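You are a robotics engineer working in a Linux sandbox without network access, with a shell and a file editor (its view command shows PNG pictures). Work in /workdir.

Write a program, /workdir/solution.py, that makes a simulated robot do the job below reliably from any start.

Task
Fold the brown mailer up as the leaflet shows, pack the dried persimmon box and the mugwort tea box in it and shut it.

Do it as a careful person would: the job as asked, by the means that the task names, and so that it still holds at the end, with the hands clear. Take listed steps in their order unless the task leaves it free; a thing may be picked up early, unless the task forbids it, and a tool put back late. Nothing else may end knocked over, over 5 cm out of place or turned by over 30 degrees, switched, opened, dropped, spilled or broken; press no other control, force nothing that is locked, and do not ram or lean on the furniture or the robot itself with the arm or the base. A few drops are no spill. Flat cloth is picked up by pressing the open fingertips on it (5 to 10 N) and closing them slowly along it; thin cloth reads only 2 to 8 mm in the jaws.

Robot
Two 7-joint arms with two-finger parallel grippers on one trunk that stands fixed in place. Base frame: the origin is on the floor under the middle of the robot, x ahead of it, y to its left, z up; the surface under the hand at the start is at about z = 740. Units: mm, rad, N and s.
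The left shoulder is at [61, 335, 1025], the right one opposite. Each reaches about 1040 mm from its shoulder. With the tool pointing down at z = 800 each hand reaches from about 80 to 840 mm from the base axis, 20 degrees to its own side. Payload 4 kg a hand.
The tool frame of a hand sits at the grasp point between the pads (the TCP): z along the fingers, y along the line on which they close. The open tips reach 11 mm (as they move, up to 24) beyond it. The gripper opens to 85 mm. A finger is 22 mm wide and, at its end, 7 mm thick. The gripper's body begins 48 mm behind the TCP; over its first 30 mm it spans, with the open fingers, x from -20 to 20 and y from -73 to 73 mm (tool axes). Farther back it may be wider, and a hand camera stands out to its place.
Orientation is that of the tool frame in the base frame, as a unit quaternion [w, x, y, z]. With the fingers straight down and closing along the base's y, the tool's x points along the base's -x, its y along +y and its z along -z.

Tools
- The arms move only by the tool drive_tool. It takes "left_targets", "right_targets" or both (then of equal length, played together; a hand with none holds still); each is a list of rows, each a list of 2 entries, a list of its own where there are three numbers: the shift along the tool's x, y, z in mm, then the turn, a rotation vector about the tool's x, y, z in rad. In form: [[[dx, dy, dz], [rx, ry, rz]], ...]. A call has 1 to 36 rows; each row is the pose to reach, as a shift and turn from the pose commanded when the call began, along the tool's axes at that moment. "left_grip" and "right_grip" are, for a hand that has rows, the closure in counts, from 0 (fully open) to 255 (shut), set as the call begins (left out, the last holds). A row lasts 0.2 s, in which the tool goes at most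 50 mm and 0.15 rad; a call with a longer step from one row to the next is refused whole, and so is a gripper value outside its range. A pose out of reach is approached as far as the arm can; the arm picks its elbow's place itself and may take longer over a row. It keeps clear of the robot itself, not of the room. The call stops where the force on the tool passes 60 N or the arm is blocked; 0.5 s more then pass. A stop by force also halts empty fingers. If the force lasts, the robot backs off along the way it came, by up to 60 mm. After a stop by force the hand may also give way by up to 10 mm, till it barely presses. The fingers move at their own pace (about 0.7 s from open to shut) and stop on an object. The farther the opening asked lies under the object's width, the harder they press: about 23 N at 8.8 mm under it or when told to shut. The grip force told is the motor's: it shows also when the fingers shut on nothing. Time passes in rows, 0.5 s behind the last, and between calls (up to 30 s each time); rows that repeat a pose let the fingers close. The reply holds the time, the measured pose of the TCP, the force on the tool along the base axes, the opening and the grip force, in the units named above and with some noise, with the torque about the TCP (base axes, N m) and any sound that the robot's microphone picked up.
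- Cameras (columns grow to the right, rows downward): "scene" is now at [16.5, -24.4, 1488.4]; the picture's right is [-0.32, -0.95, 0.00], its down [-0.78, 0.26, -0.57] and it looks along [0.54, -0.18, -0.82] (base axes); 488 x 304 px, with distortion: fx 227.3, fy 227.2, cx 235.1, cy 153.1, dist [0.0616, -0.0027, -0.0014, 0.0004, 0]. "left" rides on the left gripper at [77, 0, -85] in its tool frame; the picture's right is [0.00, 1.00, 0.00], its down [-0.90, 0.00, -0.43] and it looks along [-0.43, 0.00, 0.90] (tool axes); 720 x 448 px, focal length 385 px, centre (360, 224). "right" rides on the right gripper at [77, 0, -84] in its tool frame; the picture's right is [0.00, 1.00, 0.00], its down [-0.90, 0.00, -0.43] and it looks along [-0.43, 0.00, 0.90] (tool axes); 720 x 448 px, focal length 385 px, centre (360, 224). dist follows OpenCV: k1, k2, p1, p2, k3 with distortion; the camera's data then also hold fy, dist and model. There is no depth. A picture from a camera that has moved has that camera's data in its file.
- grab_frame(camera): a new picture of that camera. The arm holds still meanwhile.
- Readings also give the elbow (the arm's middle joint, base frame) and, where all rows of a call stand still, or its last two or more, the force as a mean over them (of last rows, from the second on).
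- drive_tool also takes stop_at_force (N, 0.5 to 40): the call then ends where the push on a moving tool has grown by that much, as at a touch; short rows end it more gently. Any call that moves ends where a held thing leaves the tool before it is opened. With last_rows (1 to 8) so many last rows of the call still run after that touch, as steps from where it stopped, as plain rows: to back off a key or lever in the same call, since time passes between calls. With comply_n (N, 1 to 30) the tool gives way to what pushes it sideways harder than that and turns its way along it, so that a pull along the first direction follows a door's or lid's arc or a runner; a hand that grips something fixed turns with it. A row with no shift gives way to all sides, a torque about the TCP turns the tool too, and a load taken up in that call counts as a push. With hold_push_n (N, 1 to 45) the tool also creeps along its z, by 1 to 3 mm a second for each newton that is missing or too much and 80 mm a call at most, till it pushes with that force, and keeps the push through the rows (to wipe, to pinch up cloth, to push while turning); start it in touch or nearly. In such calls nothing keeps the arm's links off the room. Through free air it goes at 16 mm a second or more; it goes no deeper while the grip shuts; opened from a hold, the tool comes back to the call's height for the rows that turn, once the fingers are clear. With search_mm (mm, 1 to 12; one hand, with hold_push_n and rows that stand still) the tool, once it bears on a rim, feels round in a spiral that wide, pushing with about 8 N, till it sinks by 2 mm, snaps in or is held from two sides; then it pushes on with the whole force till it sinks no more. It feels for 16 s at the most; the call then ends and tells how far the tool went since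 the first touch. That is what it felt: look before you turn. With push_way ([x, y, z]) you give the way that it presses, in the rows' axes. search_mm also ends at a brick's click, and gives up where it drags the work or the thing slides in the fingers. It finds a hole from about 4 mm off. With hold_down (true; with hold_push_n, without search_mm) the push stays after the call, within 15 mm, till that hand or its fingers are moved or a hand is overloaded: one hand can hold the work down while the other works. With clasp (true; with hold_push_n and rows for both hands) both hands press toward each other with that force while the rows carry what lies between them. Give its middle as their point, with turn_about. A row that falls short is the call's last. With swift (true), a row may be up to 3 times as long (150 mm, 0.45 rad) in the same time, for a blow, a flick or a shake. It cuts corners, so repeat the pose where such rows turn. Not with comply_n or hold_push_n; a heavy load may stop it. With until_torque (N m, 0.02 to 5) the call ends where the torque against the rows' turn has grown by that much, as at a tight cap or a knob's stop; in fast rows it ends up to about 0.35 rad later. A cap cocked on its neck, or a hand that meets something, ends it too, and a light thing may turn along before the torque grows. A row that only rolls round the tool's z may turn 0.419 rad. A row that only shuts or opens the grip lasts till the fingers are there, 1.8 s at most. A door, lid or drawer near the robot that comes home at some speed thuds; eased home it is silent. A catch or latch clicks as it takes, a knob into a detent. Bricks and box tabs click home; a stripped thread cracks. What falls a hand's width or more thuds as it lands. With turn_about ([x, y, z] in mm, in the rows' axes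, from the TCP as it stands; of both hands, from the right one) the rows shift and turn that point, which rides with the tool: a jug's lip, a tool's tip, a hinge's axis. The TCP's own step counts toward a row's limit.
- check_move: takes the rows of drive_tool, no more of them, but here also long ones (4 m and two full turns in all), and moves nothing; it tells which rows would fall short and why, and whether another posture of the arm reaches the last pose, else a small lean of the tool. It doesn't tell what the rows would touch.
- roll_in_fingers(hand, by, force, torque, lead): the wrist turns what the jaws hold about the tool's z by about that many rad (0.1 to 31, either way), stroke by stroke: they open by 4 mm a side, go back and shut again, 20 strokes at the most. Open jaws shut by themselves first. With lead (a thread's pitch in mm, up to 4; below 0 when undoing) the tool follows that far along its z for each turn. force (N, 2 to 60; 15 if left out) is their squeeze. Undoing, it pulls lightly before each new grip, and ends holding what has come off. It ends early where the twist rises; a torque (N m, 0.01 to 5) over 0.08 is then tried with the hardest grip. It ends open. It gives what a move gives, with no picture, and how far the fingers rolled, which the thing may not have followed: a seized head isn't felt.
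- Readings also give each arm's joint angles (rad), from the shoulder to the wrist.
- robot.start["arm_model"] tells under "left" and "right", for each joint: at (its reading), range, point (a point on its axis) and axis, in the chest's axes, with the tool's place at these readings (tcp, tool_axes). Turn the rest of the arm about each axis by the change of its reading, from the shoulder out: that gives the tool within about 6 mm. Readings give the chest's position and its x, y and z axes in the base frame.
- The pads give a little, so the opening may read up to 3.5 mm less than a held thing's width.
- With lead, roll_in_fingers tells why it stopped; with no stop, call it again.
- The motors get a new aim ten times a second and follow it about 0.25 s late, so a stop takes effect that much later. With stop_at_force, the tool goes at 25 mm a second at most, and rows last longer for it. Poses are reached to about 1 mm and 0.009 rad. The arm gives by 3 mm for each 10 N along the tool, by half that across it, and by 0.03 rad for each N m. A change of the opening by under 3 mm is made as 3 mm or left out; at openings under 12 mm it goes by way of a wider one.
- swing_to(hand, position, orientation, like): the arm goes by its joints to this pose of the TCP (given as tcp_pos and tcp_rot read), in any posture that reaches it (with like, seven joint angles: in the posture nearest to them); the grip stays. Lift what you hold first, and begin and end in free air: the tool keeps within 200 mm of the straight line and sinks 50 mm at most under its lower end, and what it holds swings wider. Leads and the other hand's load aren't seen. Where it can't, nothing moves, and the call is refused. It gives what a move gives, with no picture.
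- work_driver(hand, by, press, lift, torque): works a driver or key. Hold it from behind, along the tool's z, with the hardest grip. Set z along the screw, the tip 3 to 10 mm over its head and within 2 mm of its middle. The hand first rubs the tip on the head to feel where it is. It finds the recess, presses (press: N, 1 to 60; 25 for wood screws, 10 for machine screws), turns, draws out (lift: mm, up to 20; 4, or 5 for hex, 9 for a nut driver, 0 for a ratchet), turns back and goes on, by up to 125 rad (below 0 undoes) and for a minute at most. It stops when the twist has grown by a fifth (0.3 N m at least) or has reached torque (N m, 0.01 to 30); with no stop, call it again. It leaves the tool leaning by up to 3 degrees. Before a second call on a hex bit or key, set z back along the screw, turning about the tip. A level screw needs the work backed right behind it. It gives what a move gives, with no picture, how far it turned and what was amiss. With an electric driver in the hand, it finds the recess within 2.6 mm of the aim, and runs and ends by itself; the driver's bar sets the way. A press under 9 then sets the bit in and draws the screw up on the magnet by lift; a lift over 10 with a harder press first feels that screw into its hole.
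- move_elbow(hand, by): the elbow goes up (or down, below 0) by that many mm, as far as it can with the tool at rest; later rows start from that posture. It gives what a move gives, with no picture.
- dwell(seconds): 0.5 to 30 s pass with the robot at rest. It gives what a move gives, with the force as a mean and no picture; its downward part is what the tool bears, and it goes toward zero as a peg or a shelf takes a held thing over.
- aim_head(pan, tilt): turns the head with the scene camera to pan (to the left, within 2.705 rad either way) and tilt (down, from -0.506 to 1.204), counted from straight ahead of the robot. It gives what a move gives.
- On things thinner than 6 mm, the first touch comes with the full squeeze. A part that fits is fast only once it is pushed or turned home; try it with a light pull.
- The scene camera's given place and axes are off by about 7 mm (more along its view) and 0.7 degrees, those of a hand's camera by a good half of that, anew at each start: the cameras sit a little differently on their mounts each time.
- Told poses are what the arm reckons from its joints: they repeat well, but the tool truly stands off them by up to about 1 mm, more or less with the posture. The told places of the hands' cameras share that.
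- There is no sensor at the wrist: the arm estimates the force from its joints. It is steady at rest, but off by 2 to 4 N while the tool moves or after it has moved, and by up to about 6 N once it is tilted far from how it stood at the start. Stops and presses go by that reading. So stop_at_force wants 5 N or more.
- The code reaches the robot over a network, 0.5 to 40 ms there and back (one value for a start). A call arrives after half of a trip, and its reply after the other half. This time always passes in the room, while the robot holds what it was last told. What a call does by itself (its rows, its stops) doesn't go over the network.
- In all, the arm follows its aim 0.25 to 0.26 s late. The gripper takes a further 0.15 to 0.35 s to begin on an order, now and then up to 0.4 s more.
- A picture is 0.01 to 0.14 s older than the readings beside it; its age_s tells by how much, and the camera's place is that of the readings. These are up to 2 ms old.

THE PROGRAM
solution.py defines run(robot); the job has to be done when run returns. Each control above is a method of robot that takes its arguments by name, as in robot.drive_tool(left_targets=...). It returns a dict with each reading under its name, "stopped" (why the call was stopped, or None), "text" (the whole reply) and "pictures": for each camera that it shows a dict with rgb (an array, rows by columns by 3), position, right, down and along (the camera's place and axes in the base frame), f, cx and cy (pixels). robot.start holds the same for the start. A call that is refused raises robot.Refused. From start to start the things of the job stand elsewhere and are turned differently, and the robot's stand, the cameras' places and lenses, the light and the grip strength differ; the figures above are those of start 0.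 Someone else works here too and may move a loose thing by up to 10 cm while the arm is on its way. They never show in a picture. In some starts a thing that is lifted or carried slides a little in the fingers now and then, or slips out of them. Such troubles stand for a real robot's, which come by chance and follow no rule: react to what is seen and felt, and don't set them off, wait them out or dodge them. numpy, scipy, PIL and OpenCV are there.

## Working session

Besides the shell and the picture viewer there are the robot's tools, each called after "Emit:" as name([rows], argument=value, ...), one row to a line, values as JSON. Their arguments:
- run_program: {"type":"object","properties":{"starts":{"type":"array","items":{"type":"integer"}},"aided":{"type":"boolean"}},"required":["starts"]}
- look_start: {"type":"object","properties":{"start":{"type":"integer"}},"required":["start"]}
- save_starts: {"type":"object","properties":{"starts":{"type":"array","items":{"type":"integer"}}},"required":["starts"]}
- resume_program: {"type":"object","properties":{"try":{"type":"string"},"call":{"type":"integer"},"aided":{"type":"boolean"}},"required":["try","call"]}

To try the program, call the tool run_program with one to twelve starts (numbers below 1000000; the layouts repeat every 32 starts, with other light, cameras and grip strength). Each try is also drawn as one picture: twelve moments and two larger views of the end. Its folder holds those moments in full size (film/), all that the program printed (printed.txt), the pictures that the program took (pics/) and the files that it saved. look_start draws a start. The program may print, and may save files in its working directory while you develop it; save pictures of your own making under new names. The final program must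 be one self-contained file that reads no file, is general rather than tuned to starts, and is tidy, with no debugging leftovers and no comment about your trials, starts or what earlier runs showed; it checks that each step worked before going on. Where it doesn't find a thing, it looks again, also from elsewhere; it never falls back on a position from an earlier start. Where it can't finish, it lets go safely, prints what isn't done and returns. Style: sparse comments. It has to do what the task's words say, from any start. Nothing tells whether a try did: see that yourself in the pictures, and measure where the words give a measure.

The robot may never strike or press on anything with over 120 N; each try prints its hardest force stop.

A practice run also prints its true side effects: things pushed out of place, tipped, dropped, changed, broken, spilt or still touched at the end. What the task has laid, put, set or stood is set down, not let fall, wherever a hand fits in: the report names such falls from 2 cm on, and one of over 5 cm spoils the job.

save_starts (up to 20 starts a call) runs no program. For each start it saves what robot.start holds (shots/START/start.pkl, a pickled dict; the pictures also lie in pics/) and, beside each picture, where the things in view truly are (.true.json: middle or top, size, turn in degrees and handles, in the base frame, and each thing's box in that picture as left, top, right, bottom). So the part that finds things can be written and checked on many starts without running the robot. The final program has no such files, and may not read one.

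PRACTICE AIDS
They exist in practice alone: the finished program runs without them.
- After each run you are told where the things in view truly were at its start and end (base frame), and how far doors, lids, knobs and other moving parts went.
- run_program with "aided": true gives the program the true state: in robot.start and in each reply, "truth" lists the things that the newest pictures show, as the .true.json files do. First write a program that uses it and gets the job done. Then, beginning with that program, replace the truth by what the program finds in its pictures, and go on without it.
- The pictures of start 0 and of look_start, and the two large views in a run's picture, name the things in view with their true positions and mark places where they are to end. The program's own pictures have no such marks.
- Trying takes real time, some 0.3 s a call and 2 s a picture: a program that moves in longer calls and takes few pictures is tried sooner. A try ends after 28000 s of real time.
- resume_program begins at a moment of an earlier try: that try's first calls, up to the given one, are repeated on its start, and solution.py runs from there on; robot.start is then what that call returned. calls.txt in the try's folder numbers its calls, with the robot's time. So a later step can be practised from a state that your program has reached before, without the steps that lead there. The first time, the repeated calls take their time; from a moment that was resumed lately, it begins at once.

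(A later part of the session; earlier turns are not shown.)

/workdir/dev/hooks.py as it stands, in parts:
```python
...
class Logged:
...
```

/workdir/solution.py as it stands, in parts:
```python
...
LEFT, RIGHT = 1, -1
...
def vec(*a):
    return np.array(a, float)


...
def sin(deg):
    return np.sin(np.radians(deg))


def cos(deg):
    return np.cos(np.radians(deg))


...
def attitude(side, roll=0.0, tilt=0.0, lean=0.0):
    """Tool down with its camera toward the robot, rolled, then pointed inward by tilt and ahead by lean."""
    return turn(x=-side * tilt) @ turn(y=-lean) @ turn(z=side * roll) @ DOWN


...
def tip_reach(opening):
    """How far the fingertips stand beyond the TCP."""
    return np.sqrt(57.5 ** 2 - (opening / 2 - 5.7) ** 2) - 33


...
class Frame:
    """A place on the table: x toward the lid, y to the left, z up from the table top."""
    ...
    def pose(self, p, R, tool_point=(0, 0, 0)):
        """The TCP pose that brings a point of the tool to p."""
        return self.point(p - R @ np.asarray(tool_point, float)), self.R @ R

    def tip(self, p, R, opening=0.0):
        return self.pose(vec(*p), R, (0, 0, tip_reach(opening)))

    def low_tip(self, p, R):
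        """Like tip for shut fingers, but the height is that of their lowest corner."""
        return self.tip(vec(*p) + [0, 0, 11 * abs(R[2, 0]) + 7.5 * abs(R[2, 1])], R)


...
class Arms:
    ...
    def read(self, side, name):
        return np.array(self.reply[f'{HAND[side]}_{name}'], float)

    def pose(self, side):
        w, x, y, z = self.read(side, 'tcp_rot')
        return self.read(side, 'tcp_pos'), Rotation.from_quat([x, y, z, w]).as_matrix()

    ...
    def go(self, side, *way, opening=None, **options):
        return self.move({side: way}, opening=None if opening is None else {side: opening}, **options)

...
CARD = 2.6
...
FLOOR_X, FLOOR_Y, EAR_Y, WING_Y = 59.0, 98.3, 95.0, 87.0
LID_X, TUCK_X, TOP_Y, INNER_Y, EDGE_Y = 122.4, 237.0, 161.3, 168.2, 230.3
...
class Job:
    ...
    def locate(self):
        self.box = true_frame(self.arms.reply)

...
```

```bash
cd /workdir && cat src/m_job.py dev/hooks.py run1.py mk.sh lg.sh; cat tmp/mock.py; ls; ls runs
```

```text
# ---------------------------------------------------------------- the job

class Job:
    def __init__(self, robot):
        self.arms = Arms(robot)
        self.box = None

    def locate(self):
        self.box = true_frame(self.arms.reply)

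    def press(self, side, x, y, R, give=15.0):
        """Holds the card down with shut fingertips; the arm's give makes the force."""
        self.arms.go(side, self.box.low_tip((x, y, 10), R))
        self.arms.go(side, self.box.low_tip((x, y, CARD - give), R), step=7)

    def let_go(self, side, up=35.0):
        self.arms.go(side, self.arms.shifted(side, (0, 0, up)), step=12)

    def square_up(self, goal):
        arms = self.arms
        attitudes = {LEFT: attitude(LEFT, 20), RIGHT: attitude(RIGHT, 180)}

        def tips(box, z):
            return {s: [(box.point((30, s * 195, z + tip_reach(0))), R)] for s, R in attitudes.items()}

        self.locate()
        arms.move(tips(self.box, 60), opening={LEFT: 0, RIGHT: 0})
        for _ in range(4):
            box = self.box
            if np.linalg.norm(box.origin - goal.origin) < 5 and abs(box.yaw - goal.yaw) < 2:
                return
            arms.move(tips(box, 9))
            arms.move(tips(box, -3), step=6)
            far = max(np.linalg.norm(a[0][0] - b[0][0]) for a, b in zip(tips(box, 0).values(), tips(goal, 0).values()))
            n = int(far // 25) + 1
            stops = [Frame(*(box.origin + t * (goal.origin - box.origin))[:2], box.yaw + t * (goal.yaw - box.yaw))
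                     for t in np.linspace(0, 1 + 3 / far, n + 1)[1:]]
            arms.move({s: [tips(f, -3)[s][0] for f in stops] for s in HAND}, step=13)
            arms.move(tips(goal, 20), step=12)
            self.locate()

    def peel(self, side, R, x, crease, radius, angle):
        """Lifts a flat flap by friction: the finger's back pushes on its free edge and follows it round."""
        def at(a, r, z=0.0):
            return self.box.low_tip((x, side * (crease + r * cos(a) + 7.5), z + r * sin(a)), R)

        self.arms.go(side, at(0, radius + 9, 8))
        self.arms.go(side, at(0, radius + 8, -1.5), at(0, radius - 7, -1.0), step=4)
        self.arms.go(side, *(at(a, radius - 7, 0.5) for a in np.linspace(0, angle, int(angle / 5) + 1)[1:]))
        self.arms.go(side, at(angle, radius + 8, 2), step=8)

    def raise_back(self):
        arms, box = self.arms, self.box
        peeling, holding = attitude(RIGHT, 180, lean=10), attitude(LEFT, 20, lean=22)
        arms.move({LEFT: [box.low_tip((192, 45, 50), holding)], RIGHT: [box.low_tip((188, -160, 50), peeling)]})
        self.press(LEFT, 192, 45, holding)
        self.peel(RIGHT, peeling, 188, WING_Y, 54.5, 75)
        self.let_go(LEFT)

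        def wing(back, lid, fold, twist=0.0, depth=0.0):
            angles = {'back': back, 'lid': lid, ('wing', RIGHT): fold}
            R = turn(y=twist) @ attitude(RIGHT, 180, tilt=90)
            return box.tip(*carried(('wing', RIGHT), angles, (190, -123 + depth, MID), R), CARD)

        def through(*knots):
            return [wing(*(vec(*a) + t * (vec(*b) - a))) for a, b in zip(knots, knots[1:]) for t in np.arange(1, 7) / 6]

        holding = attitude(LEFT, 0, lean=44)
        arms.move({LEFT: [box.low_tip((-35, 10, 40), holding)],
                   RIGHT: [box.tip((190, -165, 75), attitude(RIGHT, 180, tilt=30)), wing(0, 0, 33, depth=-35)]},
                  opening={RIGHT: 24})
        self.press(LEFT, -35, 10, holding, 12)
        arms.go(RIGHT, wing(0, 0, 33), step=12)
        arms.grip(RIGHT, 0)
        most = (138, -12, -12, 14)
        arms.go(RIGHT, *through((0, 0, 33, 0), (30, 0, 15, 0), (65, -3, 0, 4), (100, -8, -8, 10), most))
        arms.wait(7)
        arms.go(RIGHT, *through(most, (108, -6, -6, 6), (78, 0, 4, 0)))
        arms.grip(RIGHT, 30)
        arms.go(RIGHT, arms.backed(RIGHT, 60), step=20)
        self.let_go(LEFT)

    def raise_front(self):
        arms, box = self.arms, self.box
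        holding, R = attitude(LEFT, 0, tilt=25), attitude(RIGHT, 180, lean=40)

        def nose(x, z):
            return box.pose(vec(x, -22, z), R, (11, 0, tip_reach(0)))

        def under(a):
            overlap = 32 - a / 4
            return nose(-FLOOR_X - 62.5 * cos(a) + overlap * cos(50), 62.5 * sin(a) - overlap * sin(50))

        def behind(a, r=43.0):
            return nose(-FLOOR_X - r * cos(a) - MID * sin(a), MID + r * sin(a) - MID * cos(a))

        arms.move({LEFT: [box.low_tip((15, 55, 50), holding)],
                   RIGHT: [box.tip((0, -200, 130), attitude(RIGHT, 180, tilt=35)), box.tip((-100, -70, 100), attitude(RIGHT, 180, lean=10)), nose(-128, 10)]}, opening={RIGHT: 0})
        self.press(LEFT, 15, 55, holding)
        arms.go(RIGHT, nose(-128, -33), nose(-101, -33), step=20)
        arms.go(RIGHT, *(under(a) for a in range(0, 50, 7)), *(behind(a) for a in range(58, 143, 7)))
        arms.wait(7)
        arms.go(RIGHT, *(behind(a) for a in (120, 100, 80)), nose(-105, 60), step=15)

    def fold_ears(self, side):
        arms, box = self.arms, self.box
        R = attitude(side, 180, tilt=55)
        for end in (-1, 1):
            def at(inward, out):
                return box.tip((end * (65 - inward), side * (EAR_Y + out + 4.3), 32), R)

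            def sweep(a):
                r = np.interp(a, (90, 150), (44, 42))
                if a <= 90:
                    return at(r * sin(a) - MID * cos(a) - 11, r * cos(a) + MID * sin(a))
                r = np.interp(a, (90, 150), (22, 43))
                return at(r * sin(a) - MID * cos(a) + 11, r * cos(a) + MID * sin(a))

            arms.go(side, at(-22, 75))
            arms.go(side, at(-22, 42), step=20)
            arms.go(side, *(sweep(a) for a in range(0, 151, 10)))
            arms.wait(4)
            arms.go(side, at(34, -15), at(34, 75), step=20)

    def hold_floor(self, side):
        R = attitude(side, 270, tilt=15)
        self.arms.go(side, self.box.low_tip((-3, side * 170, 110), attitude(side, 240, tilt=30)),
                     self.box.low_tip((-3, side * 70, 85), R), self.box.low_tip((-3, side * 55, 40), R), opening=0)
        self.press(side, -3, side * 55, R)

    def roll_side(self, side):
        arms, box = self.arms, self.box
        upright = attitude(side)
        arms.go(side, box.tip((0, side * 260, 90), attitude(side, 90, tilt=20)), box.tip((0, side * 250, 50), upright), opening=0)

        def face(outer, knee, r):
            angles = {('outer', side): outer, ('top', side): knee / 2, ('inner', side): knee / 2}
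            return carried(('inner', side), angles, (0, side * (INNER_Y + r), 0))[0]

        def edge(a, r):
            return box.tip(face(0, a, r) + (0, side * 7.5, 0.5), upright)

        arms.go(side, box.tip((0, side * (EDGE_Y + 17), 8), upright))
        arms.go(side, box.tip((0, side * (EDGE_Y + 16), -1.5), upright), box.tip((0, side * (EDGE_Y + 0.5), -1), upright), step=4)
        arms.go(side, *(edge(a, 55) for a in range(5, 91, 5)))
        arms.go(side, *(edge(a, np.interp(a, (90, 120, 170), (55, 55, 55))) for a in range(98, 171, 8)))
        arms.wait(2)
        arms.go(side, *(edge(a, 57) for a in (150, 130, 110)), edge(90, 75), step=15)

        wide = 45.0

        def push(outer, knee, tilt=25.0, r=42.0, off=0.0):
            R = attitude(side, tilt=tilt)
            back = np.interp(outer + knee, (150, 160), (7.5, 0))
            p = face(outer, knee, r - 7.5 + back) + (0, side * off, 0)
            return box.pose(p, R, (0, -side * (wide / 2 + back), tip_reach(wide)))

        def straddle(opening, z, tilt=0.0):
            return box.pose(vec(0, side * (FLOOR_Y + MID + 0.3), z), attitude(side, tilt=tilt),
                            (0, side * opening / 2, tip_reach(opening)))

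        start = push(0, 75, off=18)
        arms.go(side, (start[0] + (0, 0, 45), start[1]), opening=wide)
        arms.go(side, start, step=15)
        for knots in (((0, 75), (0, 100)), ((0, 100), (45, 108)), ((45, 108), (90, 115))):
            a, b = map(np.array, knots)
            arms.go(side, *(push(*(a + t * (b - a))) for t in np.arange(1, 9) / 8))
        arms.go(side, straddle(wide, 27, 5), step=4)
        for opening in (35, 25, 15):
            arms.go(side, straddle(opening, 25), opening=opening, rest=1)
        arms.go(side, straddle(9.5, 25), opening=0, rest=3)
        arms.go(side, straddle(9.5, 25), opening=30, rest=2)
        arms.go(side, arms.shifted(side, (0, 0, 70)), step=20)


# ---- dev hooks
import json
def things(o):
    t=o['truth']
    if isinstance(t,dict): t=t.get('things',t)
    return {x['name'].replace('brown mailer ',''):x for x in t}
def ang(o):
    if 'truth' not in o: return ''
    T=things(o); m=T.get('brown mailer')
    return ' '.join(f"{''.join(w[0] for w in n.split())}={t['now']:.0f}" for n,t in sorted(T.items()) if 'now' in t and abs(t['now'])>0.9)+(f" M{m['centre']} {m['yaw']+90} {m['tilt']}".replace('.0','') if m else '')
def true_frame(o):
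    T=things(o); m=T['brown mailer']; A=[(0,0)]; B=[m['centre'][:2]]
    flat=lambda *n:all(k in T and abs(T[k]['now'])<3 for k in n)
    for n,p in(('front wall',(-59,0)),('back wall',(59,0)),('left outer wall',(0,98.3)),('right outer wall',(0,-98.3))):
        if n in T: A.append(p); B.append(T[n]['pivot'][:2])
    for n,s in(('left',1),('right',-1)):
        if flat(n+' outer wall',n+' wall top'):
            A.append((0,161.3*s)); B.append(T[n+' wall top']['pivot'][:2])
            if n+' inner wall' in T: A.append((0,168.2*s)); B.append(T[n+' inner wall']['pivot'][:2])
    A=np.array(A,float); B=np.array(B,float)
    if len(A)<3: return Frame(m['centre'][0],m['centre'][1],m['yaw']+90)
    a=(A-A.mean(0))@[1,1j]; c=(B-B.mean(0))@[1,1j]; z=(c*a.conj()).sum(); z/=abs(z)
    t=B.mean(0)@[1,1j]-z*(A.mean(0)@[1,1j]); return Frame(t.real,t.imag,np.degrees(np.angle(z)))
class Logged:
    def __init__(s,r): s.r=r; s.start=r.start; s.Refused=r.Refused; s.n=0; s.job=None; s.f=open('log.txt','w')
    def __getattr__(s,name):
        fn=getattr(s.r,name)
        def call(**k):
            import sys
            o=fn(**k); s.n+=1; fr=sys._getframe(1)
            while fr and (fr.f_code.co_name in('move','go','grip','wait','<lambda>')): fr=fr.f_back
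            t=f"{s.n} {fr.f_code.co_name[:12]}:{fr.f_lineno} t{o.get('time')}"
            for sd,h in HAND.items():
                if h+'_tcp_pos' not in o or (name=='drive_tool' and h+'_targets' not in k) or name in('grab_frame','check_move'): continue
                w,x,y,z=o[h+'_tcp_rot']; R=Rotation.from_quat([x,y,z,w]).as_matrix(); p=np.array(o[h+'_tcp_pos'])+R[:,2]*tip_reach(max(0,min(85,o[h+'_opening'])))
                F=getattr(s.job,'box',None); p=F.local(p) if F else p
                t+=f" {h[0].upper()}{p.round(1).tolist()} F{np.round(o[h+'_ft_force']).astype(int).tolist()} o{o[h+'_opening']:.0f}".replace(', ',' ')
            note=' / '.join(l for l in o.get('text','').split('\n') if l and not l.startswith(('time','left_','right_','chest','head')) and 'joints allow' not in l)
            s.f.write(t+' '+ang(o)+' '+note[:260]+' ## '+str(o.get('left_joint angles'))+str(o.get('right_joint angles'))+'\n'); s.f.flush()
            return o
        return call
def run(robot):
    robot=Logged(robot); j=Job(robot); robot.job=j
    j.locate(); j.raise_back(); j.locate(); j.raise_front(); j.locate()
    j.arms.go(RIGHT, j.box.tip((-95,-70,95),attitude(RIGHT,180,tilt=10,lean=10)), j.box.tip((-87,-180,70),attitude(RIGHT,180,tilt=50)))
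    j.fold_ears(RIGHT); j.let_go(LEFT); j.arms.go(LEFT,j.box.tip((0,70,90),attitude(LEFT,0,tilt=25)),j.box.tip((-40,200,100),attitude(LEFT,60,tilt=25)),j.box.tip((-80,200,70),attitude(LEFT,180,tilt=50)))
    j.locate(); j.hold_floor(RIGHT); j.fold_ears(LEFT); j.locate()
    j.roll_side(LEFT)
#!/bin/bash
cd /workdir; cat src/[a-z]_*.py dev/hooks.py > solution.py; cat >> solution.py
#!/bin/bash
# lg.sh [from [to]] : log of the newest run, without joints
d=$(ls -d /workdir/runs/* | tail -1); [ -n "$D" ] && d=$(ls -d /workdir/runs/$D*)
f=$(find $d -name log.txt); sed 's/ ##.*//' $f | awk -v a=${1:-0} -v b=${2:-9999} '$1>=a && $1<=b' | cut -c1-${W:-200}
import sys,os,pickle,numpy as np,json
np.set_printoptions(precision=2,suppress=True,linewidth=150)
G={}; exec(open('/workdir/src/core0.py').read(),G); exec(open('/workdir/src/kin0.py').read(),G)
class Mock:
    class Refused(Exception): pass
    def __init__(s,n):
        s.start=pickle.load(open(f'/workdir/shots/{n}/start.pkl','rb')); th={}
        s.A={h:G['Arm'](G['ARM_MODEL'][h]) for h in('left','right')}
        s.q={h:np.array(s.start[h+'_joint angles']) for h in s.A}; s.n=0; s.t=0
        s.c={h:(np.array(s.start[h+'_tcp_pos']),G['q2R'](s.start['%s_tcp_rot'%h])) for h in s.A}; s.o={h:85. for h in s.A}; s.hook=None
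    def reply(s):
        d=dict(s.start); d['text']=''; d['stopped']=None; d['time']=round(s.t,1); s.n+=1
        for h in s.A: d[h+'_tcp_pos']=s.c[h][0].tolist(); d[h+'_tcp_rot']=G['R2q'](s.c[h][1]); d[h+'_joint angles']=s.q[h].tolist(); d[h+'_opening']=s.o[h]
        return d
    def where(s):
        fr=sys._getframe(2)
        while fr.f_code.co_name in('move','go','grip','wait','call','press','let_go'): fr=fr.f_back
        return f'{fr.f_code.co_name}:{fr.f_lineno}'
    def drive_tool(s,**k):
        n=max(len(k.get(h+'_targets',[])) for h in s.A); s.t+=0.5+0.2*n; base=dict(s.c); worst={h:(9,0) for h in s.A}
        for h in s.A:
            if h+'_grip' in k: s.o[h]=85*(1-k[h+'_grip']/255)
        for i in range(n):
            for h in s.A:
                if h+'_targets' not in k: continue
                d,w=k[h+'_targets'][i]; p0,R0=base[h]; new=(p0+R0@d,R0@G['rv'](w))
                assert np.linalg.norm(new[0]-s.c[h][0])<50 and np.linalg.norm(G['lg'](new[1].T@s.c[h][1]))<0.15,s.where()
                s.c[h]=new; s.q[h],e=s.A[h].ik(*s.c[h],s.q[h],24,0.15); m=s.A[h].margin(s.q[h])
                worst[h]=min(worst[h],(m.min() if e<1 else -1,int(m.argmin())+1))
            if s.hook: s.hook(s,s.where())
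        for h in s.A:
            if worst[h][0]<0.12: print('!!!',s.n+1,s.where(),h,'margin %.2f joint %d'%worst[h],s.c[h][0],s.q[h])
        return s.reply()
    def dwell(s,seconds): s.t+=seconds; return s.reply()
    def __getattr__(s,n): return lambda **k:s.reply()
def load():
    ns={'__name__':'sol'}; exec(compile(open('/workdir/solution.py').read(),'solution.py','exec'),ns); return ns
if __name__=='__main__':
    os.chdir('/tmp'); ns=load(); m=Mock(int(sys.argv[1])); x,y=map(float,sys.argv[2:4]); ns['true_frame']=lambda o:ns['Frame'](x,y,0)
    ns['run'](m); print('calls',m.n,'time',round(m.t))
dev
lg.sh
mk.sh
pics
run1.py
runs
shots
solution.py
src
start0
tmp
002_start1
004_start0
005_start22
006_start22
007_start13
008_start13
009_start13
010_start13
011_start13
012_start13
013_start14
014_start14
015_start14
016_start14
017_start14
018_start4
019_start4
```

```bash
cd /workdir && D=019 W=260 ./lg.sh 48 90; ls start0 start0/pics; cat tmp/g.py; cat tmp/geom.py
```

```text
48 fold_ears:348 t147.1 L[88.0 174.9 32.2] F[1 -2 2] o0 bw=68 fw=71 rbe=82 rfe=83 M[511, -23, 741] 2 0 
49 fold_ears:349 t148.1 L[88.2 141.8 32.4] F[0 -2 2] o0 bw=68 fw=71 lbe=2 rbe=82 rfe=83 M[512, -24, 741] 2 0 
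50 fold_ears:350 t151.9 L[32.0 62.7 32.7] F[0 -2 2] o0 bw=72 fw=71 lbe=143 lfe=83 l=-1 rbe=82 rfe=83 M[512, -24, 741] 2 0 
51 fold_ears:351 t156.4 L[32.2 63.2 32.6] F[0 -2 2] o0 R[-1.0 -54.0 5.1] F[-6 -4 29] o0 bw=71 fw=71 lbe=142 lfe=83 l=-1 rbe=82 rfe=83 M[512, -23, 741] 2 0 
52 fold_ears:352 t159.1 L[31.6 173.7 32.8] F[0 -2 0] o0 bw=68 fw=71 lbe=82 lfe=83 rbe=82 rfe=83 M[512, -23, 741] 2 0 
53 roll_side:363 t164.8 L[0.3 249.4 50.4] F[1 0 0] o0 bw=68 fw=71 l=-1 rbe=82 rfe=83 rlw=4 M[512, -23, 741] 2 0 
54 roll_side:372 t165.6 L[0.7 247.0 8.6] F[0 0 0] o0 bw=68 fw=71 l=-1 rbe=82 rfe=83 rlw=4 M[512, -23, 741] 2 0 
55 roll_side:373 t167.6 L[0.7 235.1 -0.0] F[0 6 5] o0 bw=68 fw=71 lbe=82 lfe=83 rbe=82 rfe=83 M[512, -23, 741] 2 0 
56 roll_side:374 t171.7 L[0.5 174.9 62.8] F[0 0 2] o0 bw=68 fw=71 lbe=82 lfe=83 liw=65 low=3 lwt=22 rbe=82 rfe=83 M[512, -23, 741] 2 0 
57 roll_side:375 t174.4 L[0.1 115.2 20.6] F[1 0 1] o0 bw=68 fw=71 lbe=82 lfe=83 liw=146 low=1 lwt=19 rbe=82 rfe=83 M[512, -23, 741] 2 0 
58 roll_side:376 t176.9 L[0.3 115.5 20.9] F[0 0 1] o0 R[-2.2 -54.3 5.6] F[-5 -4 28] o0 bw=68 fw=71 lbe=82 lfe=83 liw=146 lwt=19 rbe=82 rfe=83 M[512, -23, 741] 2 0 
59 roll_side:377 t179.0 L[0.7 175.0 83.0] F[1 -2 -1] o0 bw=68 fw=71 lbe=82 lfe=83 liw=82 lwt=9 rbe=82 rfe=83 M[512, -23, 741] 2 0 
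60 roll_side:392 t180.5 L[1.0 224.3 79.4] F[1 -1 0] o45 bw=68 fw=71 liw=82 lwt=9 l=-1 rbe=82 rfe=83 rlw=4 M[512, -23, 741] 2 0 
61 roll_side:393 t181.7 L[0.5 224.0 33.8] F[-1 -2 1] o45 bw=68 fw=71 lbe=82 lfe=83 liw=82 lwt=9 rbe=82 rfe=83 M[512, -23, 741] 2 0 
62 roll_side:396 t183.9 L[0.4 186.5 36.2] F[0 -1 1] o45 bw=68 fw=71 lbe=82 lfe=83 liw=92 low=1 lwt=9 rbe=82 rfe=83 M[512, -23, 741] 2 0 
63 roll_side:396 t186.0 L[1.1 132.1 60.8] F[1 -1 1] o45 bw=68 fw=71 lbe=82 lfe=83 liw=96 low=3 lwt=10 rbe=82 rfe=83 M[512, -23, 741] 2 0 
64 roll_side:396 t188.3 L[0.9 80.6 45.9] F[0 -1 0] o45 bw=68 fw=71 lbe=82 lfe=83 liw=82 lwt=8 rbe=82 rfe=83 M[513, -23, 741] 2 0 
65 roll_side:397 t189.8 L[1.0 77.3 30.8] F[2 -2 2] o45 bw=68 fw=72 lbe=82 lfe=84 liw=82 lwt=8 rbe=82 rfe=83 M[513, -23, 741] 2 0 
66 roll_side:399 t191.2 L[1.3 82.1 27.7] F[3 0 4] o35 bw=68 fw=72 lbe=83 lfe=84 liw=82 lwt=8 rbe=82 rfe=83 M[513, -23, 741] 2 0 
67 roll_side:399 t192.6 L[1.5 87.5 27.7] F[3 0 3] o26 bw=68 fw=73 lbe=83 lfe=84 liw=82 lwt=8 rbe=82 rfe=83 M[513, -23, 741] 2 0 
68 roll_side:399 t194.1 L[1.5 92.3 27.4] F[3 0 4] o15 bw=67 fw=73 lbe=85 lfe=84 liw=82 lwt=8 rbe=82 rfe=83 M[513, -23, 741] 2 0 
69 roll_side:400 t195.4 L[1.7 94.1 27.8] F[4 -1 4] o0 bw=66 fw=73 lbe=89 lfe=90 liw=82 lwt=8 rbe=82 rfe=83 M[513, -23, 741] 2 0 
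70 roll_side:401 t198.0 L[1.6 94.0 28.5] F[1 -1 1] o30 bw=66 fw=72 lbe=82 lfe=79 liw=82 lwt=8 rbe=82 rfe=83 M[513, -23, 741] 2 0 
71 roll_side:402 t199.3 L[1.1 95.2 96.9] F[1 -1 0] o30 bw=66 fw=72 lbe=82 lfe=79 liw=82 lwt=8 rbe=82 rfe=83 M[513, -23, 741] 2 0 
start0:
pics

start0/pics:
000_left.json
000_left.png
000_right.json
000_right.png
000_scene.json
000_scene.png
exec(open('/workdir/tmp/geom.py').read())
def at(P,R,loc): return np.array(P,float)-R@np.array(loc,float),R
def way(az,el): return V(cosd(az)*cosd(el),sind(az)*cosd(el),-sind(el))
UP=V(0,0,1)
def track(h,poses,O,q=None):
    out=[]
    for p,R in poses:
        if q is None: q,ok=ARMS[h].best(p+O,R,SEED[h]); e=0 if ok else 9
        else: q,e=ARMS[h].ik(p+O,R,q)
        m=ARMS[h].margin(q); out.append(f"{'FAIL ' if e>1 else ''}{m.min():.2f}@{m.argmin()+1} {q}")
    return out
def low(P,R,w=0):
    T=tip_len(w); c=min(([sx*11,sy*(w/2+7.5),T] for sx in(1,-1) for sy in(1,-1)),key=lambda c:(R@c)[2])
    p=np.array(P,float)-R@V(0,0,T); p[2]=P[2]-(R@c)[2]; return p,R
def mind(pose,w,As,skip=()):
    c=sorted(sum((clear(pose,w,A,40,skip=skip) for A in As),[])); return c[0] if c else (40,'','')
"""Offline clearance checker, box frame (X to the lid, Y left, z from the table)."""
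import numpy as np, cv2, functools
from scipy.spatial import cKDTree
exec(open('/workdir/src/core0.py').read()); exec(open('/workdir/src/kin0.py').read())
np.set_printoptions(precision=2,suppress=True,linewidth=160)
def rect(x0,x1,y0,y1): return [(x0,y0),(x1,y0),(x1,y1),(x0,y1)]
PAN={'floor':(None,None,None,rect(-59,59,-98.3,98.3)),
 'fw':('floor',(-59,0),(0,1,0),rect(-121.5,-59,-95,95)),
 'bw':('floor',(59,0),(0,-1,0),rect(59,122.4,-95,95)),
 'lid':('bw',(122.4,0),(0,-1,0),rect(122.4,237,-87,87)),
 'tf':('lid',(237,0),(0,-1,0),[(237,-82.5),(272,-82.5),(287,-76),(293.5,-61),(293.5,61),(287,76),(272,82.5),(237,82.5)])}
for n,s in(('l',1),('r',-1)):
    m=lambda P:[(x,y*s) for x,y in P][::s]
    ear=[(61.5,95),(120,95),(118,126),(107,147.5),(61.5,147.5)]
    PAN[n+'be']=('bw',(0,95*s),(s,0,0),m(ear)); PAN[n+'fe']=('fw',(0,95*s),(s,0,0),m([(-x,y) for x,y in ear][::-1]))
    PAN[n+'lw']=('lid',(0,87*s),(s,0,0),m([(124.4,87),(229,87),(211,141.5),(173,141.5),(152,128),(137,115),(127,100)]))
    PAN[n+'ow']=('floor',(0,98.3*s),(s,0,0),m(rect(-59,59,98.3,161.3)))
    PAN[n+'wt']=(n+'ow',(0,161.3*s),(s,0,0),m(rect(-56,56,161.3,168.2)))
    PAN[n+'iw']=(n+'wt',(0,168.2*s),(s,0,0),m([(-56,168.2),(56,168.2),(53,231),(-53,231)]))
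def frames(A):
    T={}
    for n,(par,p,ax,poly) in PAN.items():
        if par is None: T[n]=(np.eye(3),np.zeros(3)); continue
        R=rv(np.array(ax)*np.radians(A.get(n,0))); p=V(*p,1.3); R0,t0=T[par]; T[n]=(R0@R,R0@(p-R@p)+t0)
    return T
def where(A,n,p): R,t=frames(A)[n]; return R@np.array(p,float)+t
def sdf(P,R,t,poly):
    Q=(P-t)@R; a=np.array(poly,float); e=np.roll(a,-1,0)-a; d=Q[:,None,:2]-a
    h=np.clip((d*e).sum(-1)/(e*e).sum(-1),0,1); dist=np.linalg.norm(d-h[...,None]*e,axis=-1).min(1)
    ins=((e[:,0]*d[...,1]-e[:,1]*d[...,0])>=0).all(1); dist[ins]*=-1; dz=np.abs(Q[:,2]-1.3)-1.3
    return np.hypot(np.maximum(dist,0),np.maximum(dz,0))+np.minimum(np.maximum(dist,dz),0)
def boxpts(c,h,R=np.eye(3),st=3):
    g=[np.linspace(-x,x,max(2,int(np.ceil(2*x/st))+1)) for x in h]; P=np.stack(np.meshgrid(*g,indexing='ij'),-1).reshape(-1,3)
    P=P[(np.abs(P)>=np.array(h)-1e-6).any(1)]; return P@R.T+c
def bar(a,b,r,hx,st=4):
    a,b=V(0,*a),V(0,*b); z=unit(b-a); return boxpts((a+b)/2,(hx,r,np.linalg.norm(b-a)/2+r*0.6),np.column_stack([[1,0,0],np.cross(z,[1,0,0]),z]),st)
def cyl(r,z0,z1,st=8):
    a=np.linspace(0,2*np.pi,int(2*np.pi*r/st),endpoint=False); return np.array([(r*np.cos(t),r*np.sin(t),z) for z in np.arange(z0,z1-1,-st) for t in a])
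@functools.lru_cache(None)
def hand(w):
    T=tip_len(w); y=w/2; out={}
    kn=V(y+25.5,T-51); drv=V(30.6,-83.3); D=np.linalg.norm(kn-drv); r0,r1=32.1,50.0
    a=(r0*r0-r1*r1+D*D)/(2*D); u=(kn-drv)/D; el=drv+a*u+np.sqrt(max(0,r0*r0-a*a))*V(u[1],-u[0])
    for s,n in((1,'+'),(-1,'-')):
        M=V(1,s,1)
        out['pad'+n]=boxpts(V(0,y+3.6,T-18.75),(11,3.6,18.75),st=2.5)*M
        out['back'+n]=np.vstack([boxpts(V(0,y+10,T-24),(7.5,3.5,16)),bar((y+7.5,T-44.5),kn,5.5,13.5)])*M
        out['link'+n]=np.vstack([bar(kn,el,5.5,13.5),bar(el,drv,6,7),bar((y+7.5,T-44.5),(13.2,-77),6,13.5),bar(((y+20.7)/2,(T-121.5)/2),(13.2,-77),6,19.5)])*M
    out['palm']=np.vstack([boxpts(V(0,0,-60),(15,25,12),st=5),boxpts(V(0,0,-86),(15,42,14),st=5)])
    out['base']=cyl(38,-100,-150,6); out['block']=boxpts(V(-45,0,-104),(12,21,22),st=5)
    out['cam']=np.vstack([boxpts(V(82,0,-97),(12,13,12),rv([0,-0.44,0]),4),boxpts(V(55,0,-110),(20,8,5),rv([0,-0.44,0]),5)])
    out['wrist']=np.vstack([cyl(46,-150,-340,12),boxpts(V(55,0,-172),(17,47,22),st=10)])
    return out
def world(pose,w): return {k:v@pose[1].T+pose[0] for k,v in hand(round(w)).items()}
def clear(pose,w,A,lim=8,table=True,skip=()):
    T=frames(A); W=world(pose,w); out=[]
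    for k,P in W.items():
        if table and P[:,2].min()<lim: out.append((P[:,2].min(),k,'table'))
        lo,hi=P.min(0)-lim,P.max(0)+lim
        for n,(R,t) in T.items():
            if n!='floor' and abs(R[2,2]-1)<1e-9 and abs(t[2])<1e-9: continue
            C=np.c_[PAN[n][3],np.full(len(PAN[n][3]),1.3)]@R.T+t
            if (C.min(0)>hi).any() or (C.max(0)<lo).any(): continue
            d=sdf(P,R,t,PAN[n][3]).min()
            if d<lim: out.append((d,k,n))
    return sorted(o for o in out if not any(o[1].startswith(a) and (b=='*' or o[2]==b) for a,b in skip))
def show(c): return ' '.join(f'{k}/{n}:{d:.0f}' for d,k,n in c)
def apart(p1,w1,p2,w2):
    a=np.vstack(list(world(p1,w1).values()))[::3]; b=np.vstack(list(world(p2,w2).values()))[::3]; return cKDTree(a).query(b)[0].min()
ARMS={h:Arm(ARM_MODEL[h]) for h in HANDS}
def draw(scenes,fn='/workdir/tmp/a.png',views=((0,0),(90,0),(0,90)),s=0.9,half=230):
    rows=[]
    for A,hands in scenes:
        row=[]
        for az,el in views:
            f=V(cosd(az)*cosd(el),sind(az)*cosd(el),-sind(el)); r=V(sind(az),-cosd(az),0); u=np.cross(r,f); c=V(20,0,120 if el<60 else 0)
            H=int(2*half*s*(0.75 if el<60 else 0.75)); im=np.full((H,int(2*half*s),3),255,np.uint8)
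            px=lambda P:np.c_[(P-c)@r*s+half*s,H/2-(P-c)@u*s].round().astype(np.int32)
            for n,(R,t) in frames(A).items():
                C=np.c_[PAN[n][3],np.full(len(PAN[n][3]),1.3)]@R.T+t; cv2.polylines(im,[px(C)],True,(0,100,200),1,cv2.LINE_AA)
            for i,(pose,w) in enumerate(hands):
                for k,P in world(pose,w).items():
                    q=px(P); cv2.polylines(im,[cv2.convexHull(q)],True,[(180,0,0),(0,130,0)][i],1,cv2.LINE_AA)
            row.append(im)
        rows.append(np.hstack(row))
    cv2.imwrite(fn,np.vstack(rows))
```

View /workdir/runs/019_start4/film.png

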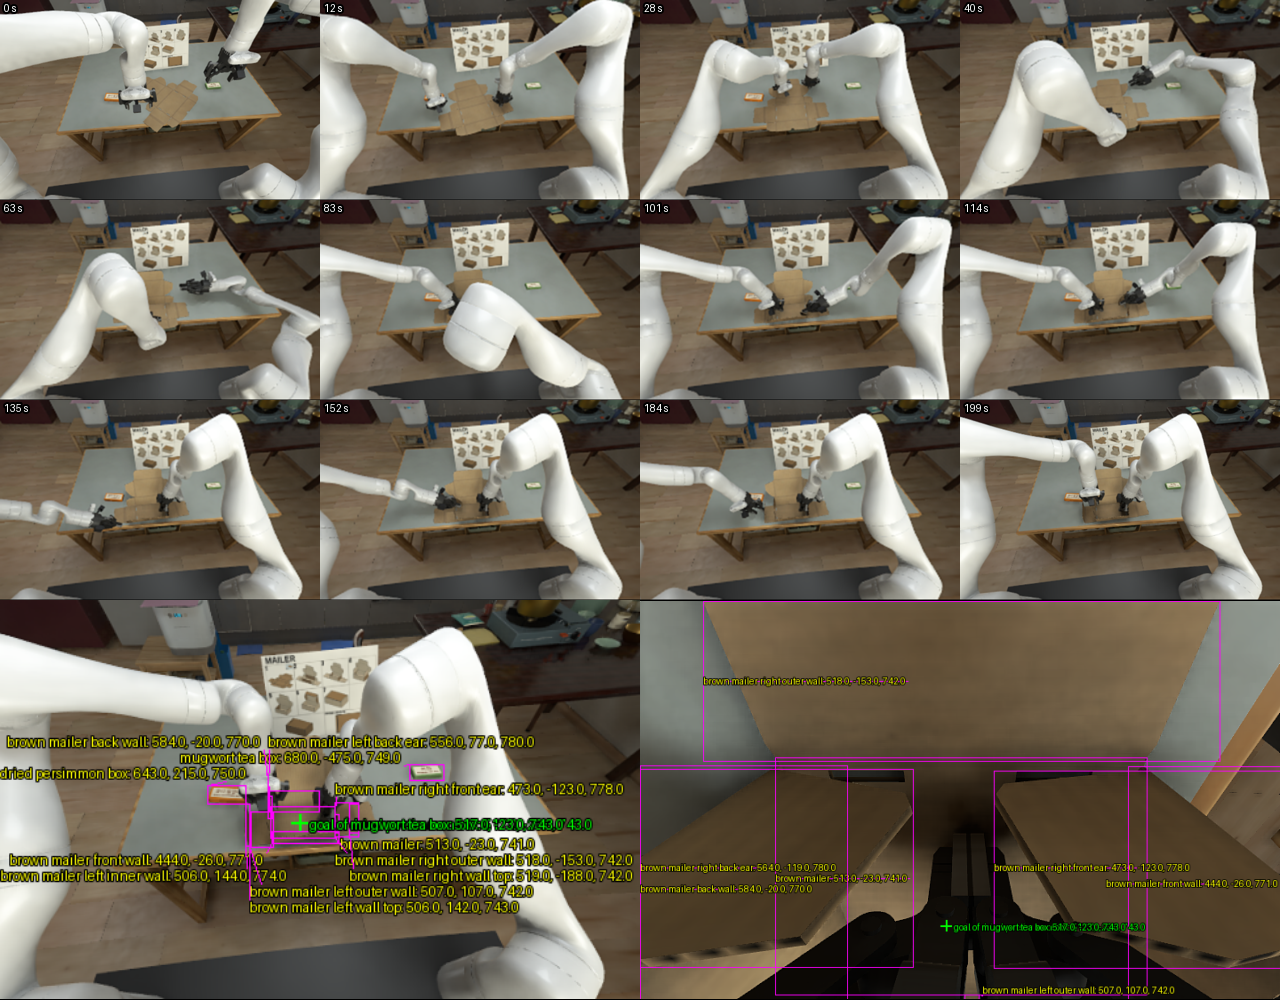

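```bash
cd /workdir && python3 - <<'E'
s=open('dev/hooks.py').read()
s=s.replace("s.job=None; s.f=open('log.txt','w')","s.job=None; s.f=open('log.txt','w'); s.g=open('goals.txt','w'); s.n=BASE; s.pend=None")
s=s.replace("            o=fn(**k); s.n+=1;","            s.note()\n            o=fn(**k); s.n+=1;")
s=s.replace("    def __getattr__(s,name):","""    def note(s):
        j=s.job
        if j: s.g.write(json.dumps([s.n,{k:[p.tolist(),R.tolist()] for k,(p,R) in j.arms.goal.items()},[*j.box.origin[:2],j.box.yaw] if j.box else None])+'\\n'); s.g.flush()
    def __getattr__(s,name):""")
s+='''
BASE=0; STATE=None
def begin(robot):
    robot=Logged(robot); j=Job(robot); robot.job=j
    if STATE:
        j.arms.goal={int(k):(np.array(p),np.array(R)) for k,(p,R) in STATE[1].items()}
        if STATE[2]: j.box=Frame(*STATE[2])
    return robot,j
'''
open('dev/hooks.py','w').write(s)
E
cat > mk.sh <<'E'
#!/bin/bash
# mk.sh [TRY CALL] < run.py
cd /workdir; cat src/[a-z]_*.py dev/hooks.py > solution.py
if [ -n "$1" ]; then echo "BASE=$2" >> solution.py; g=$(ls runs/$1*/goals.txt 2>/dev/null); [ -n "$g" ] && echo "STATE=json.loads('''$(grep "^\[$2," $g | tail -1)''')" >> solution.py; fi
cat >> solution.py
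E
cat > run2.py <<'E'
def run(robot):
    robot,j=begin(robot); j.locate(); arms,box=j.arms,j.box; side=LEFT
    arms.goal[RIGHT]=box.low_tip((-3,-55,CARD-15),attitude(RIGHT,270,tilt=15))
    w=60; R=attitude(side,tilt=5)
    def back(y,z): return box.pose(vec(0,side*y,z),R,(0,-side*(w/2+7.5),tip_reach(w)))
    def pad(y,z,w=w,R=R): return box.pose(vec(0,side*y,z),R,(0,-side*w/2,tip_reach(w)))
    arms.go(side, box.tip((0, side * 260, 90), attitude(side, 90, tilt=20)), back(EDGE_Y+10,50), opening=w)
    arms.go(side, back(EDGE_Y+9,8))
    arms.go(side, back(EDGE_Y+8,-1.5),back(EDGE_Y-7,-1),step=4)
    arc=lambda a:back(FLOOR_Y+np.interp(a,(45,90),(125,121))*cos(a),0.5+np.interp(a,(45,90),(125,121))*sin(a))
    for a in range(0,90,15): arms.go(side,*(arc(a+k) for k in(3.75,7.5,11.25,15)))
    for a in range(90,230,15):
        arms.go(side,*(pad(91.4+56*cos(a+k),65.6+56*sin(a+k)) for k in(5,10,15)))
    robot.grab_frame(camera='left'); robot.note()
E
./mk.sh 019 65 < run2.py; tail -20 solution.py | head -5; ls runs/019_start4
```

```text
    robot=Logged(robot); j=Job(robot); robot.job=j
    if STATE:
        j.arms.goal={int(k):(np.array(p),np.array(R)) for k,(p,R) in STATE[1].items()}
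        if STATE[2]: j.box=Frame(*STATE[2])
    return robot,j
calls.txt
film
film.png
log.txt
printed.txt
solution.py
```

Emit:
resume_program(try="019_start4", call=65, aided=true)

```text
start 4: the program ran to its end; ended at 189 s after 20 calls; force stops 0; side effects: parcel is still touched; picture: runs/020_start4/film.png
truly, at the start (base frame, mm): brown mailer middle [569.0, -169.0, 741.0], turned -45.0 degrees; dried persimmon box middle [643.0, 215.0, 750.0], turned -99.0 degrees; brown mailer inside top [572.0, -166.0, 743.0], turned -45.0 degrees; mugwort tea box middle [680.0, -475.0, 749.0], turned -90.0 degrees; brown mailer left inner wall middle [428.0, -28.0, 741.0], turned to 0.0 degrees (shut 90.0, open 0.0); brown mailer left wall top middle [452.0, -52.0, 741.0], turned to 0.0 degrees (shut 90.0, open 0.0); brown mailer left outer wall middle [477.0, -77.0, 741.0], turned to -0.0 degrees (shut 90.0, open 0.0); brown mailer left back ear middle [546.0, -20.0, 741.0], turned to 0.0 degrees (shut 90.0, open 0.0); brown mailer left front ear middle [420.0, -146.0, 741.0], turned to -0.0 degrees (shut 90.0, open 0.0); brown mailer front wall middle [505.0, -233.0, 741.0], turned to 0.0 degrees (shut 90.0, open 0.0); brown mailer right front ear middle [592.0, -317.0, 741.0], turned to -0.0 degrees (shut 90.0, open 0.0); brown mailer left lid wing middle [618.0, 37.0, 741.0], turned to 0.0 degrees (shut 90.0, open 0.0); brown mailer right outer wall middle [661.0, -260.0, 741.0], turned to -0.0 degrees (shut 90.0, open 0.0); brown mailer back wall middle [633.0, -104.0, 741.0], turned to -0.0 degrees (shut 90.0, open 0.0); brown mailer right wall top middle [686.0, -285.0, 741.0], turned to 0.0 degrees (shut 90.0, open 0.0); brown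 mailer right inner wall middle [710.0, -309.0, 741.0], turned to 0.0 degrees (shut 90.0, open 0.0)
truly, at the end (base frame, mm): brown mailer middle [513.0, -23.0, 741.0], turned -88.0 degrees; dried persimmon box middle [643.0, 215.0, 750.0], turned -99.0 degrees; brown mailer inside top [516.0, -23.0, 743.0], turned -88.0 degrees; mugwort tea box middle [680.0, -475.0, 749.0], turned -90.0 degrees; brown mailer left front ear middle [465.0, 73.0, 778.0], turned to 83.3 degrees (shut 90.0, open 0.0); brown mailer left outer wall middle [507.0, 107.0, 742.0], turned to 0.0 degrees (shut 90.0, open 0.0); brown mailer left back ear middle [555.0, 77.0, 779.0], turned to 81.8 degrees (shut 90.0, open 0.0); brown mailer right front ear middle [472.0, -123.0, 778.0], turned to 83.0 degrees (shut 90.0, open 0.0); brown mailer right back ear middle [562.0, -120.0, 779.0], turned to 82.5 degrees (shut 90.0, open 0.0); brown mailer right outer wall middle [518.0, -153.0, 742.0], turned to 0.1 degrees (shut 90.0, open 0.0); brown mailer left wall top middle [506.0, 142.0, 742.0], turned to -0.2 degrees (shut 90.0, open 0.0); brown mailer front wall middle [443.0, -26.0, 771.0], turned to 71.2 degrees (shut 90.0, open 0.0); brown mailer back wall middle [583.0, -20.0, 771.0], turned to 68.1 degrees (shut 90.0, open 0.0); brown mailer right wall top middle [519.0, -188.0, 742.0], turned to -0.1 degrees (shut 90.0, open 0.0); brown mailer left inner wall middle [505.0, 176.0, 742.0], turned to 0.1 degrees (shut 90.0, open 0.0); brown mailer right inner wall middle [520.0, -222.0, 742.0], turned to 0.1 degrees (shut 90.0, open 0.0)
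truly, parts that move: brown mailer left inner wall turns from 90 (shut) to 0 (open) degrees: 0 at the start, 0 to 0.2 on the way, 0.1 at the end; brown mailer left wall top turns from 90 (shut) to 0 (open) degrees: 0 at the start, -0.2 to 0 on the way, -0.2 at the end; brown mailer left outer wall turns from 90 (shut) to 0 (open) degrees: -0 at the start, -0 to 0.1 on the way, 0 at the end; brown mailer left back ear turns from 90 (shut) to 0 (open) degrees: 0 at the start, -0.1 to 143.2 on the way, 81.8 at the end; brown mailer left front ear turns from 90 (shut) to 0 (open) degrees: -0 at the start, -0.2 to 145.7 on the way, 83.3 at the end; brown mailer front wall turns from 90 (shut) to 0 (open) degrees: 0 at the start, 0 to 134.1 on the way, 71.2 at the end; brown mailer right front ear turns from 90 (shut) to 0 (open) degrees: -0 at the start, -0.2 to 145.3 on the way, 83 at the end; brown mailer left lid wing turns from 90 (shut) to 0 (open) degrees: 0 at the start, 0 to 0.1 on the way, 0.1 at the end
```

```bash
cd /workdir && W=220 ./lg.sh; ls runs/020*/pics
```

```text
66 run:465 t164.9 L[-0.1 277.9 46.2] F[1 0 1] o61 bw=68 fw=71 l=-1 rbe=82 rfe=83 rlw=4 M[512, -23, 741] 2 0 
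67 run:466 t165.6 L[-0.8 276.8 4.9] F[0 -2 -1] o61 bw=68 fw=71 l=-1 rbe=82 rfe=83 rlw=4 M[512, -23, 741] 2 0 
68 run:467 t168.0 L[1.9 265.6 2.5] F[0 7 13] o63 bw=68 fw=71 l=-1 rbe=82 rfe=83 rlw=4 M[512, -23, 741] 2 0 
69 run:469 t169.8 L[-0.0 256.7 29.7] F[-1 -1 -1] o60 bw=68 fw=71 l=-1 rbe=82 rfe=83 rlw=4 M[512, -23, 741] 2 0 
70 run:469 t171.9 L[-0.2 245.2 59.1] F[1 -2 0] o60 bw=68 fw=71 l=-1 rbe=82 rfe=83 rlw=4 M[512, -23, 741] 2 0 
71 run:469 t173.2 L[-0.1 225.0 85.3] F[1 -2 0] o60 bw=68 fw=71 lfe=83 rbe=82 rfe=83 rlw=4 M[512, -23, 741] 2 0 
72 run:469 t174.6 L[-0.1 198.5 104.7] F[1 -1 0] o60 bw=68 fw=71 lbe=82 lfe=83 rbe=82 rfe=83 M[512, -23, 741] 2 0 
73 run:469 t175.9 L[-0.5 169.0 115.6] F[1 0 0] o60 bw=68 fw=71 lbe=82 lfe=83 rbe=82 rfe=83 M[512, -23, 741] 2 0 
74 run:469 t177.2 L[-0.5 136.9 118.3] F[1 -1 1] o60 bw=68 fw=71 lbe=82 lfe=83 rbe=82 rfe=83 M[512, -23, 741] 2 0 
75 run:471 t178.4 L[0.1 108.4 117.2] F[0 -1 0] o60 bw=68 fw=71 lbe=82 lfe=83 rbe=82 rfe=83 M[512, -23, 741] 2 0 
76 run:471 t179.5 L[0.1 94.8 111.8] F[1 -1 0] o60 bw=68 fw=71 lbe=82 lfe=83 l=-1 rbe=82 rfe=83 M[512, -23, 741] 2 0 
77 run:471 t180.6 L[-0.6 83.7 102.4] F[1 0 0] o60 bw=68 fw=71 lbe=82 lfe=83 l=-1 rbe=82 rfe=83 M[512, -23, 741] 2 0 
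78 run:471 t181.7 L[0.1 73.7 91.3] F[-1 -1 1] o60 bw=68 fw=71 lbe=82 lfe=83 l=-1 rbe=82 rfe=83 M[512, -23, 741] 2 0 
79 run:471 t182.9 L[0.1 68.5 78.1] F[-1 -2 1] o60 bw=68 fw=71 lbe=82 lfe=83 l=-1 rbe=82 rfe=83 M[512, -23, 741] 2 0 
80 run:471 t184.0 L[-0.4 66.1 63.5] F[0 -1 1] o60 bw=68 fw=71 lbe=82 lfe=83 l=-1 rbe=82 rfe=83 M[512, -23, 741] 2 0 
81 run:471 t185.1 L[-0.3 69.0 48.3] F[0 -1 0] o60 bw=68 fw=71 lbe=82 lfe=83 l=-1 rbe=82 rfe=83 M[512, -23, 741] 2 0 
82 run:471 t186.4 L[-0.0 74.1 35.0] F[2 -2 1] o60 bw=68 fw=71 lbe=82 lfe=83 rbe=82 rfe=83 M[512, -23, 741] 2 0 
83 run:471 t187.5 L[-0.2 83.5 23.5] F[1 -1 1] o60 bw=68 fw=71 lbe=82 lfe=83 rbe=82 rfe=83 M[512, -23, 741] 2 0 
84 run:471 t188.8 L[-0.3 94.1 14.9] F[0 -1 0] o60 bw=68 fw=71 lbe=82 lfe=83 rbe=82 rfe=83 M[513, -23, 741] 2 0 
85 run:472 tNone bw=68 fw=71 lbe=82 lfe=83 rbe=82 rfe=83 M[513, -23, 741] 2 0 taken
112_left.json
112_left.png
```

```bash
cd /workdir && sed -i 's/R=attitude(side,tilt=5)/R=attitude(side,tilt=-4)/' run2.py && ./mk.sh 019 65 < run2.py
```

```text
(no output)
```

Emit:
resume_program(try="019_start4", call=65, aided=true)

```text
start 4: the program ran to its end; ended at 187 s after 20 calls; force stops 0; side effects: parcel is still touched; picture: runs/021_start4/film.png
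truly, at the start (base frame, mm): brown mailer middle [569.0, -169.0, 741.0], turned -45.0 degrees; dried persimmon box middle [643.0, 215.0, 750.0], turned -99.0 degrees; brown mailer inside top [572.0, -166.0, 743.0], turned -45.0 degrees; mugwort tea box middle [680.0, -475.0, 749.0], turned -90.0 degrees; brown mailer left inner wall middle [428.0, -28.0, 741.0], turned to 0.0 degrees (shut 90.0, open 0.0); brown mailer left wall top middle [452.0, -52.0, 741.0], turned to 0.0 degrees (shut 90.0, open 0.0); brown mailer left outer wall middle [477.0, -77.0, 741.0], turned to -0.0 degrees (shut 90.0, open 0.0); brown mailer left back ear middle [546.0, -20.0, 741.0], turned to 0.0 degrees (shut 90.0, open 0.0); brown mailer left front ear middle [420.0, -146.0, 741.0], turned to -0.0 degrees (shut 90.0, open 0.0); brown mailer front wall middle [505.0, -233.0, 741.0], turned to 0.0 degrees (shut 90.0, open 0.0); brown mailer right front ear middle [592.0, -317.0, 741.0], turned to -0.0 degrees (shut 90.0, open 0.0); brown mailer left lid wing middle [618.0, 37.0, 741.0], turned to 0.0 degrees (shut 90.0, open 0.0); brown mailer right outer wall middle [661.0, -260.0, 741.0], turned to -0.0 degrees (shut 90.0, open 0.0); brown mailer back wall middle [633.0, -104.0, 741.0], turned to -0.0 degrees (shut 90.0, open 0.0); brown mailer right wall top middle [686.0, -285.0, 741.0], turned to 0.0 degrees (shut 90.0, open 0.0); brown mailer right inner wall middle [710.0, -309.0, 741.0], turned to 0.0 degrees (shut 90.0, open 0.0)
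truly, at the end (base frame, mm): brown mailer middle [513.0, -23.0, 741.0], turned -88.0 degrees; dried persimmon box middle [643.0, 215.0, 750.0], turned -99.0 degrees; brown mailer inside top [517.0, -23.0, 743.0], turned -88.0 degrees; mugwort tea box middle [680.0, -475.0, 749.0], turned -90.0 degrees; brown mailer left front ear middle [465.0, 73.0, 778.0], turned to 83.3 degrees (shut 90.0, open 0.0); brown mailer left back ear middle [555.0, 77.0, 779.0], turned to 81.8 degrees (shut 90.0, open 0.0); brown mailer left outer wall middle [507.0, 107.0, 742.0], turned to 0.3 degrees (shut 90.0, open 0.0); brown mailer right front ear middle [472.0, -123.0, 778.0], turned to 83.0 degrees (shut 90.0, open 0.0); brown mailer right back ear middle [562.0, -120.0, 779.0], turned to 82.5 degrees (shut 90.0, open 0.0); brown mailer right outer wall middle [518.0, -153.0, 742.0], turned to 0.1 degrees (shut 90.0, open 0.0); brown mailer left wall top middle [506.0, 142.0, 742.0], turned to -0.1 degrees (shut 90.0, open 0.0); brown mailer front wall middle [443.0, -26.0, 771.0], turned to 71.2 degrees (shut 90.0, open 0.0); brown mailer back wall middle [583.0, -20.0, 771.0], turned to 68.1 degrees (shut 90.0, open 0.0); brown mailer right wall top middle [519.0, -188.0, 742.0], turned to -0.1 degrees (shut 90.0, open 0.0); brown mailer left inner wall middle [505.0, 176.0, 742.0], turned to -0.2 degrees (shut 90.0, open 0.0); brown mailer left lid wing middle [613.0, 91.0, 854.0], turned to 0.1 degrees (shut 90.0, open 0.0)
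truly, parts that move: brown mailer left inner wall turns from 90 (shut) to 0 (open) degrees: 0 at the start, -0.2 to 6 on the way, -0.2 at the end; brown mailer left wall top turns from 90 (shut) to 0 (open) degrees: 0 at the start, -0.2 to 6.5 on the way, -0.1 at the end; brown mailer left outer wall turns from 90 (shut) to 0 (open) degrees: -0 at the start, -0 to 9 on the way, 0.3 at the end; brown mailer left back ear turns from 90 (shut) to 0 (open) degrees: 0 at the start, 0 to 81.8 on the way, 81.8 at the end; brown mailer left front ear turns from 90 (shut) to 0 (open) degrees: -0 at the start, -0 to 83.3 on the way, 83.3 at the end; brown mailer front wall turns from 90 (shut) to 0 (open) degrees: 0 at the start, 0 to 71.2 on the way, 71.2 at the end; brown mailer right front ear turns from 90 (shut) to 0 (open) degrees: -0 at the start, -0 to 83 on the way, 83 at the end; brown mailer left lid wing turns from 90 (shut) to 0 (open) degrees: 0 at the start, 0 to 0.1 on the way, 0.1 at the end
```

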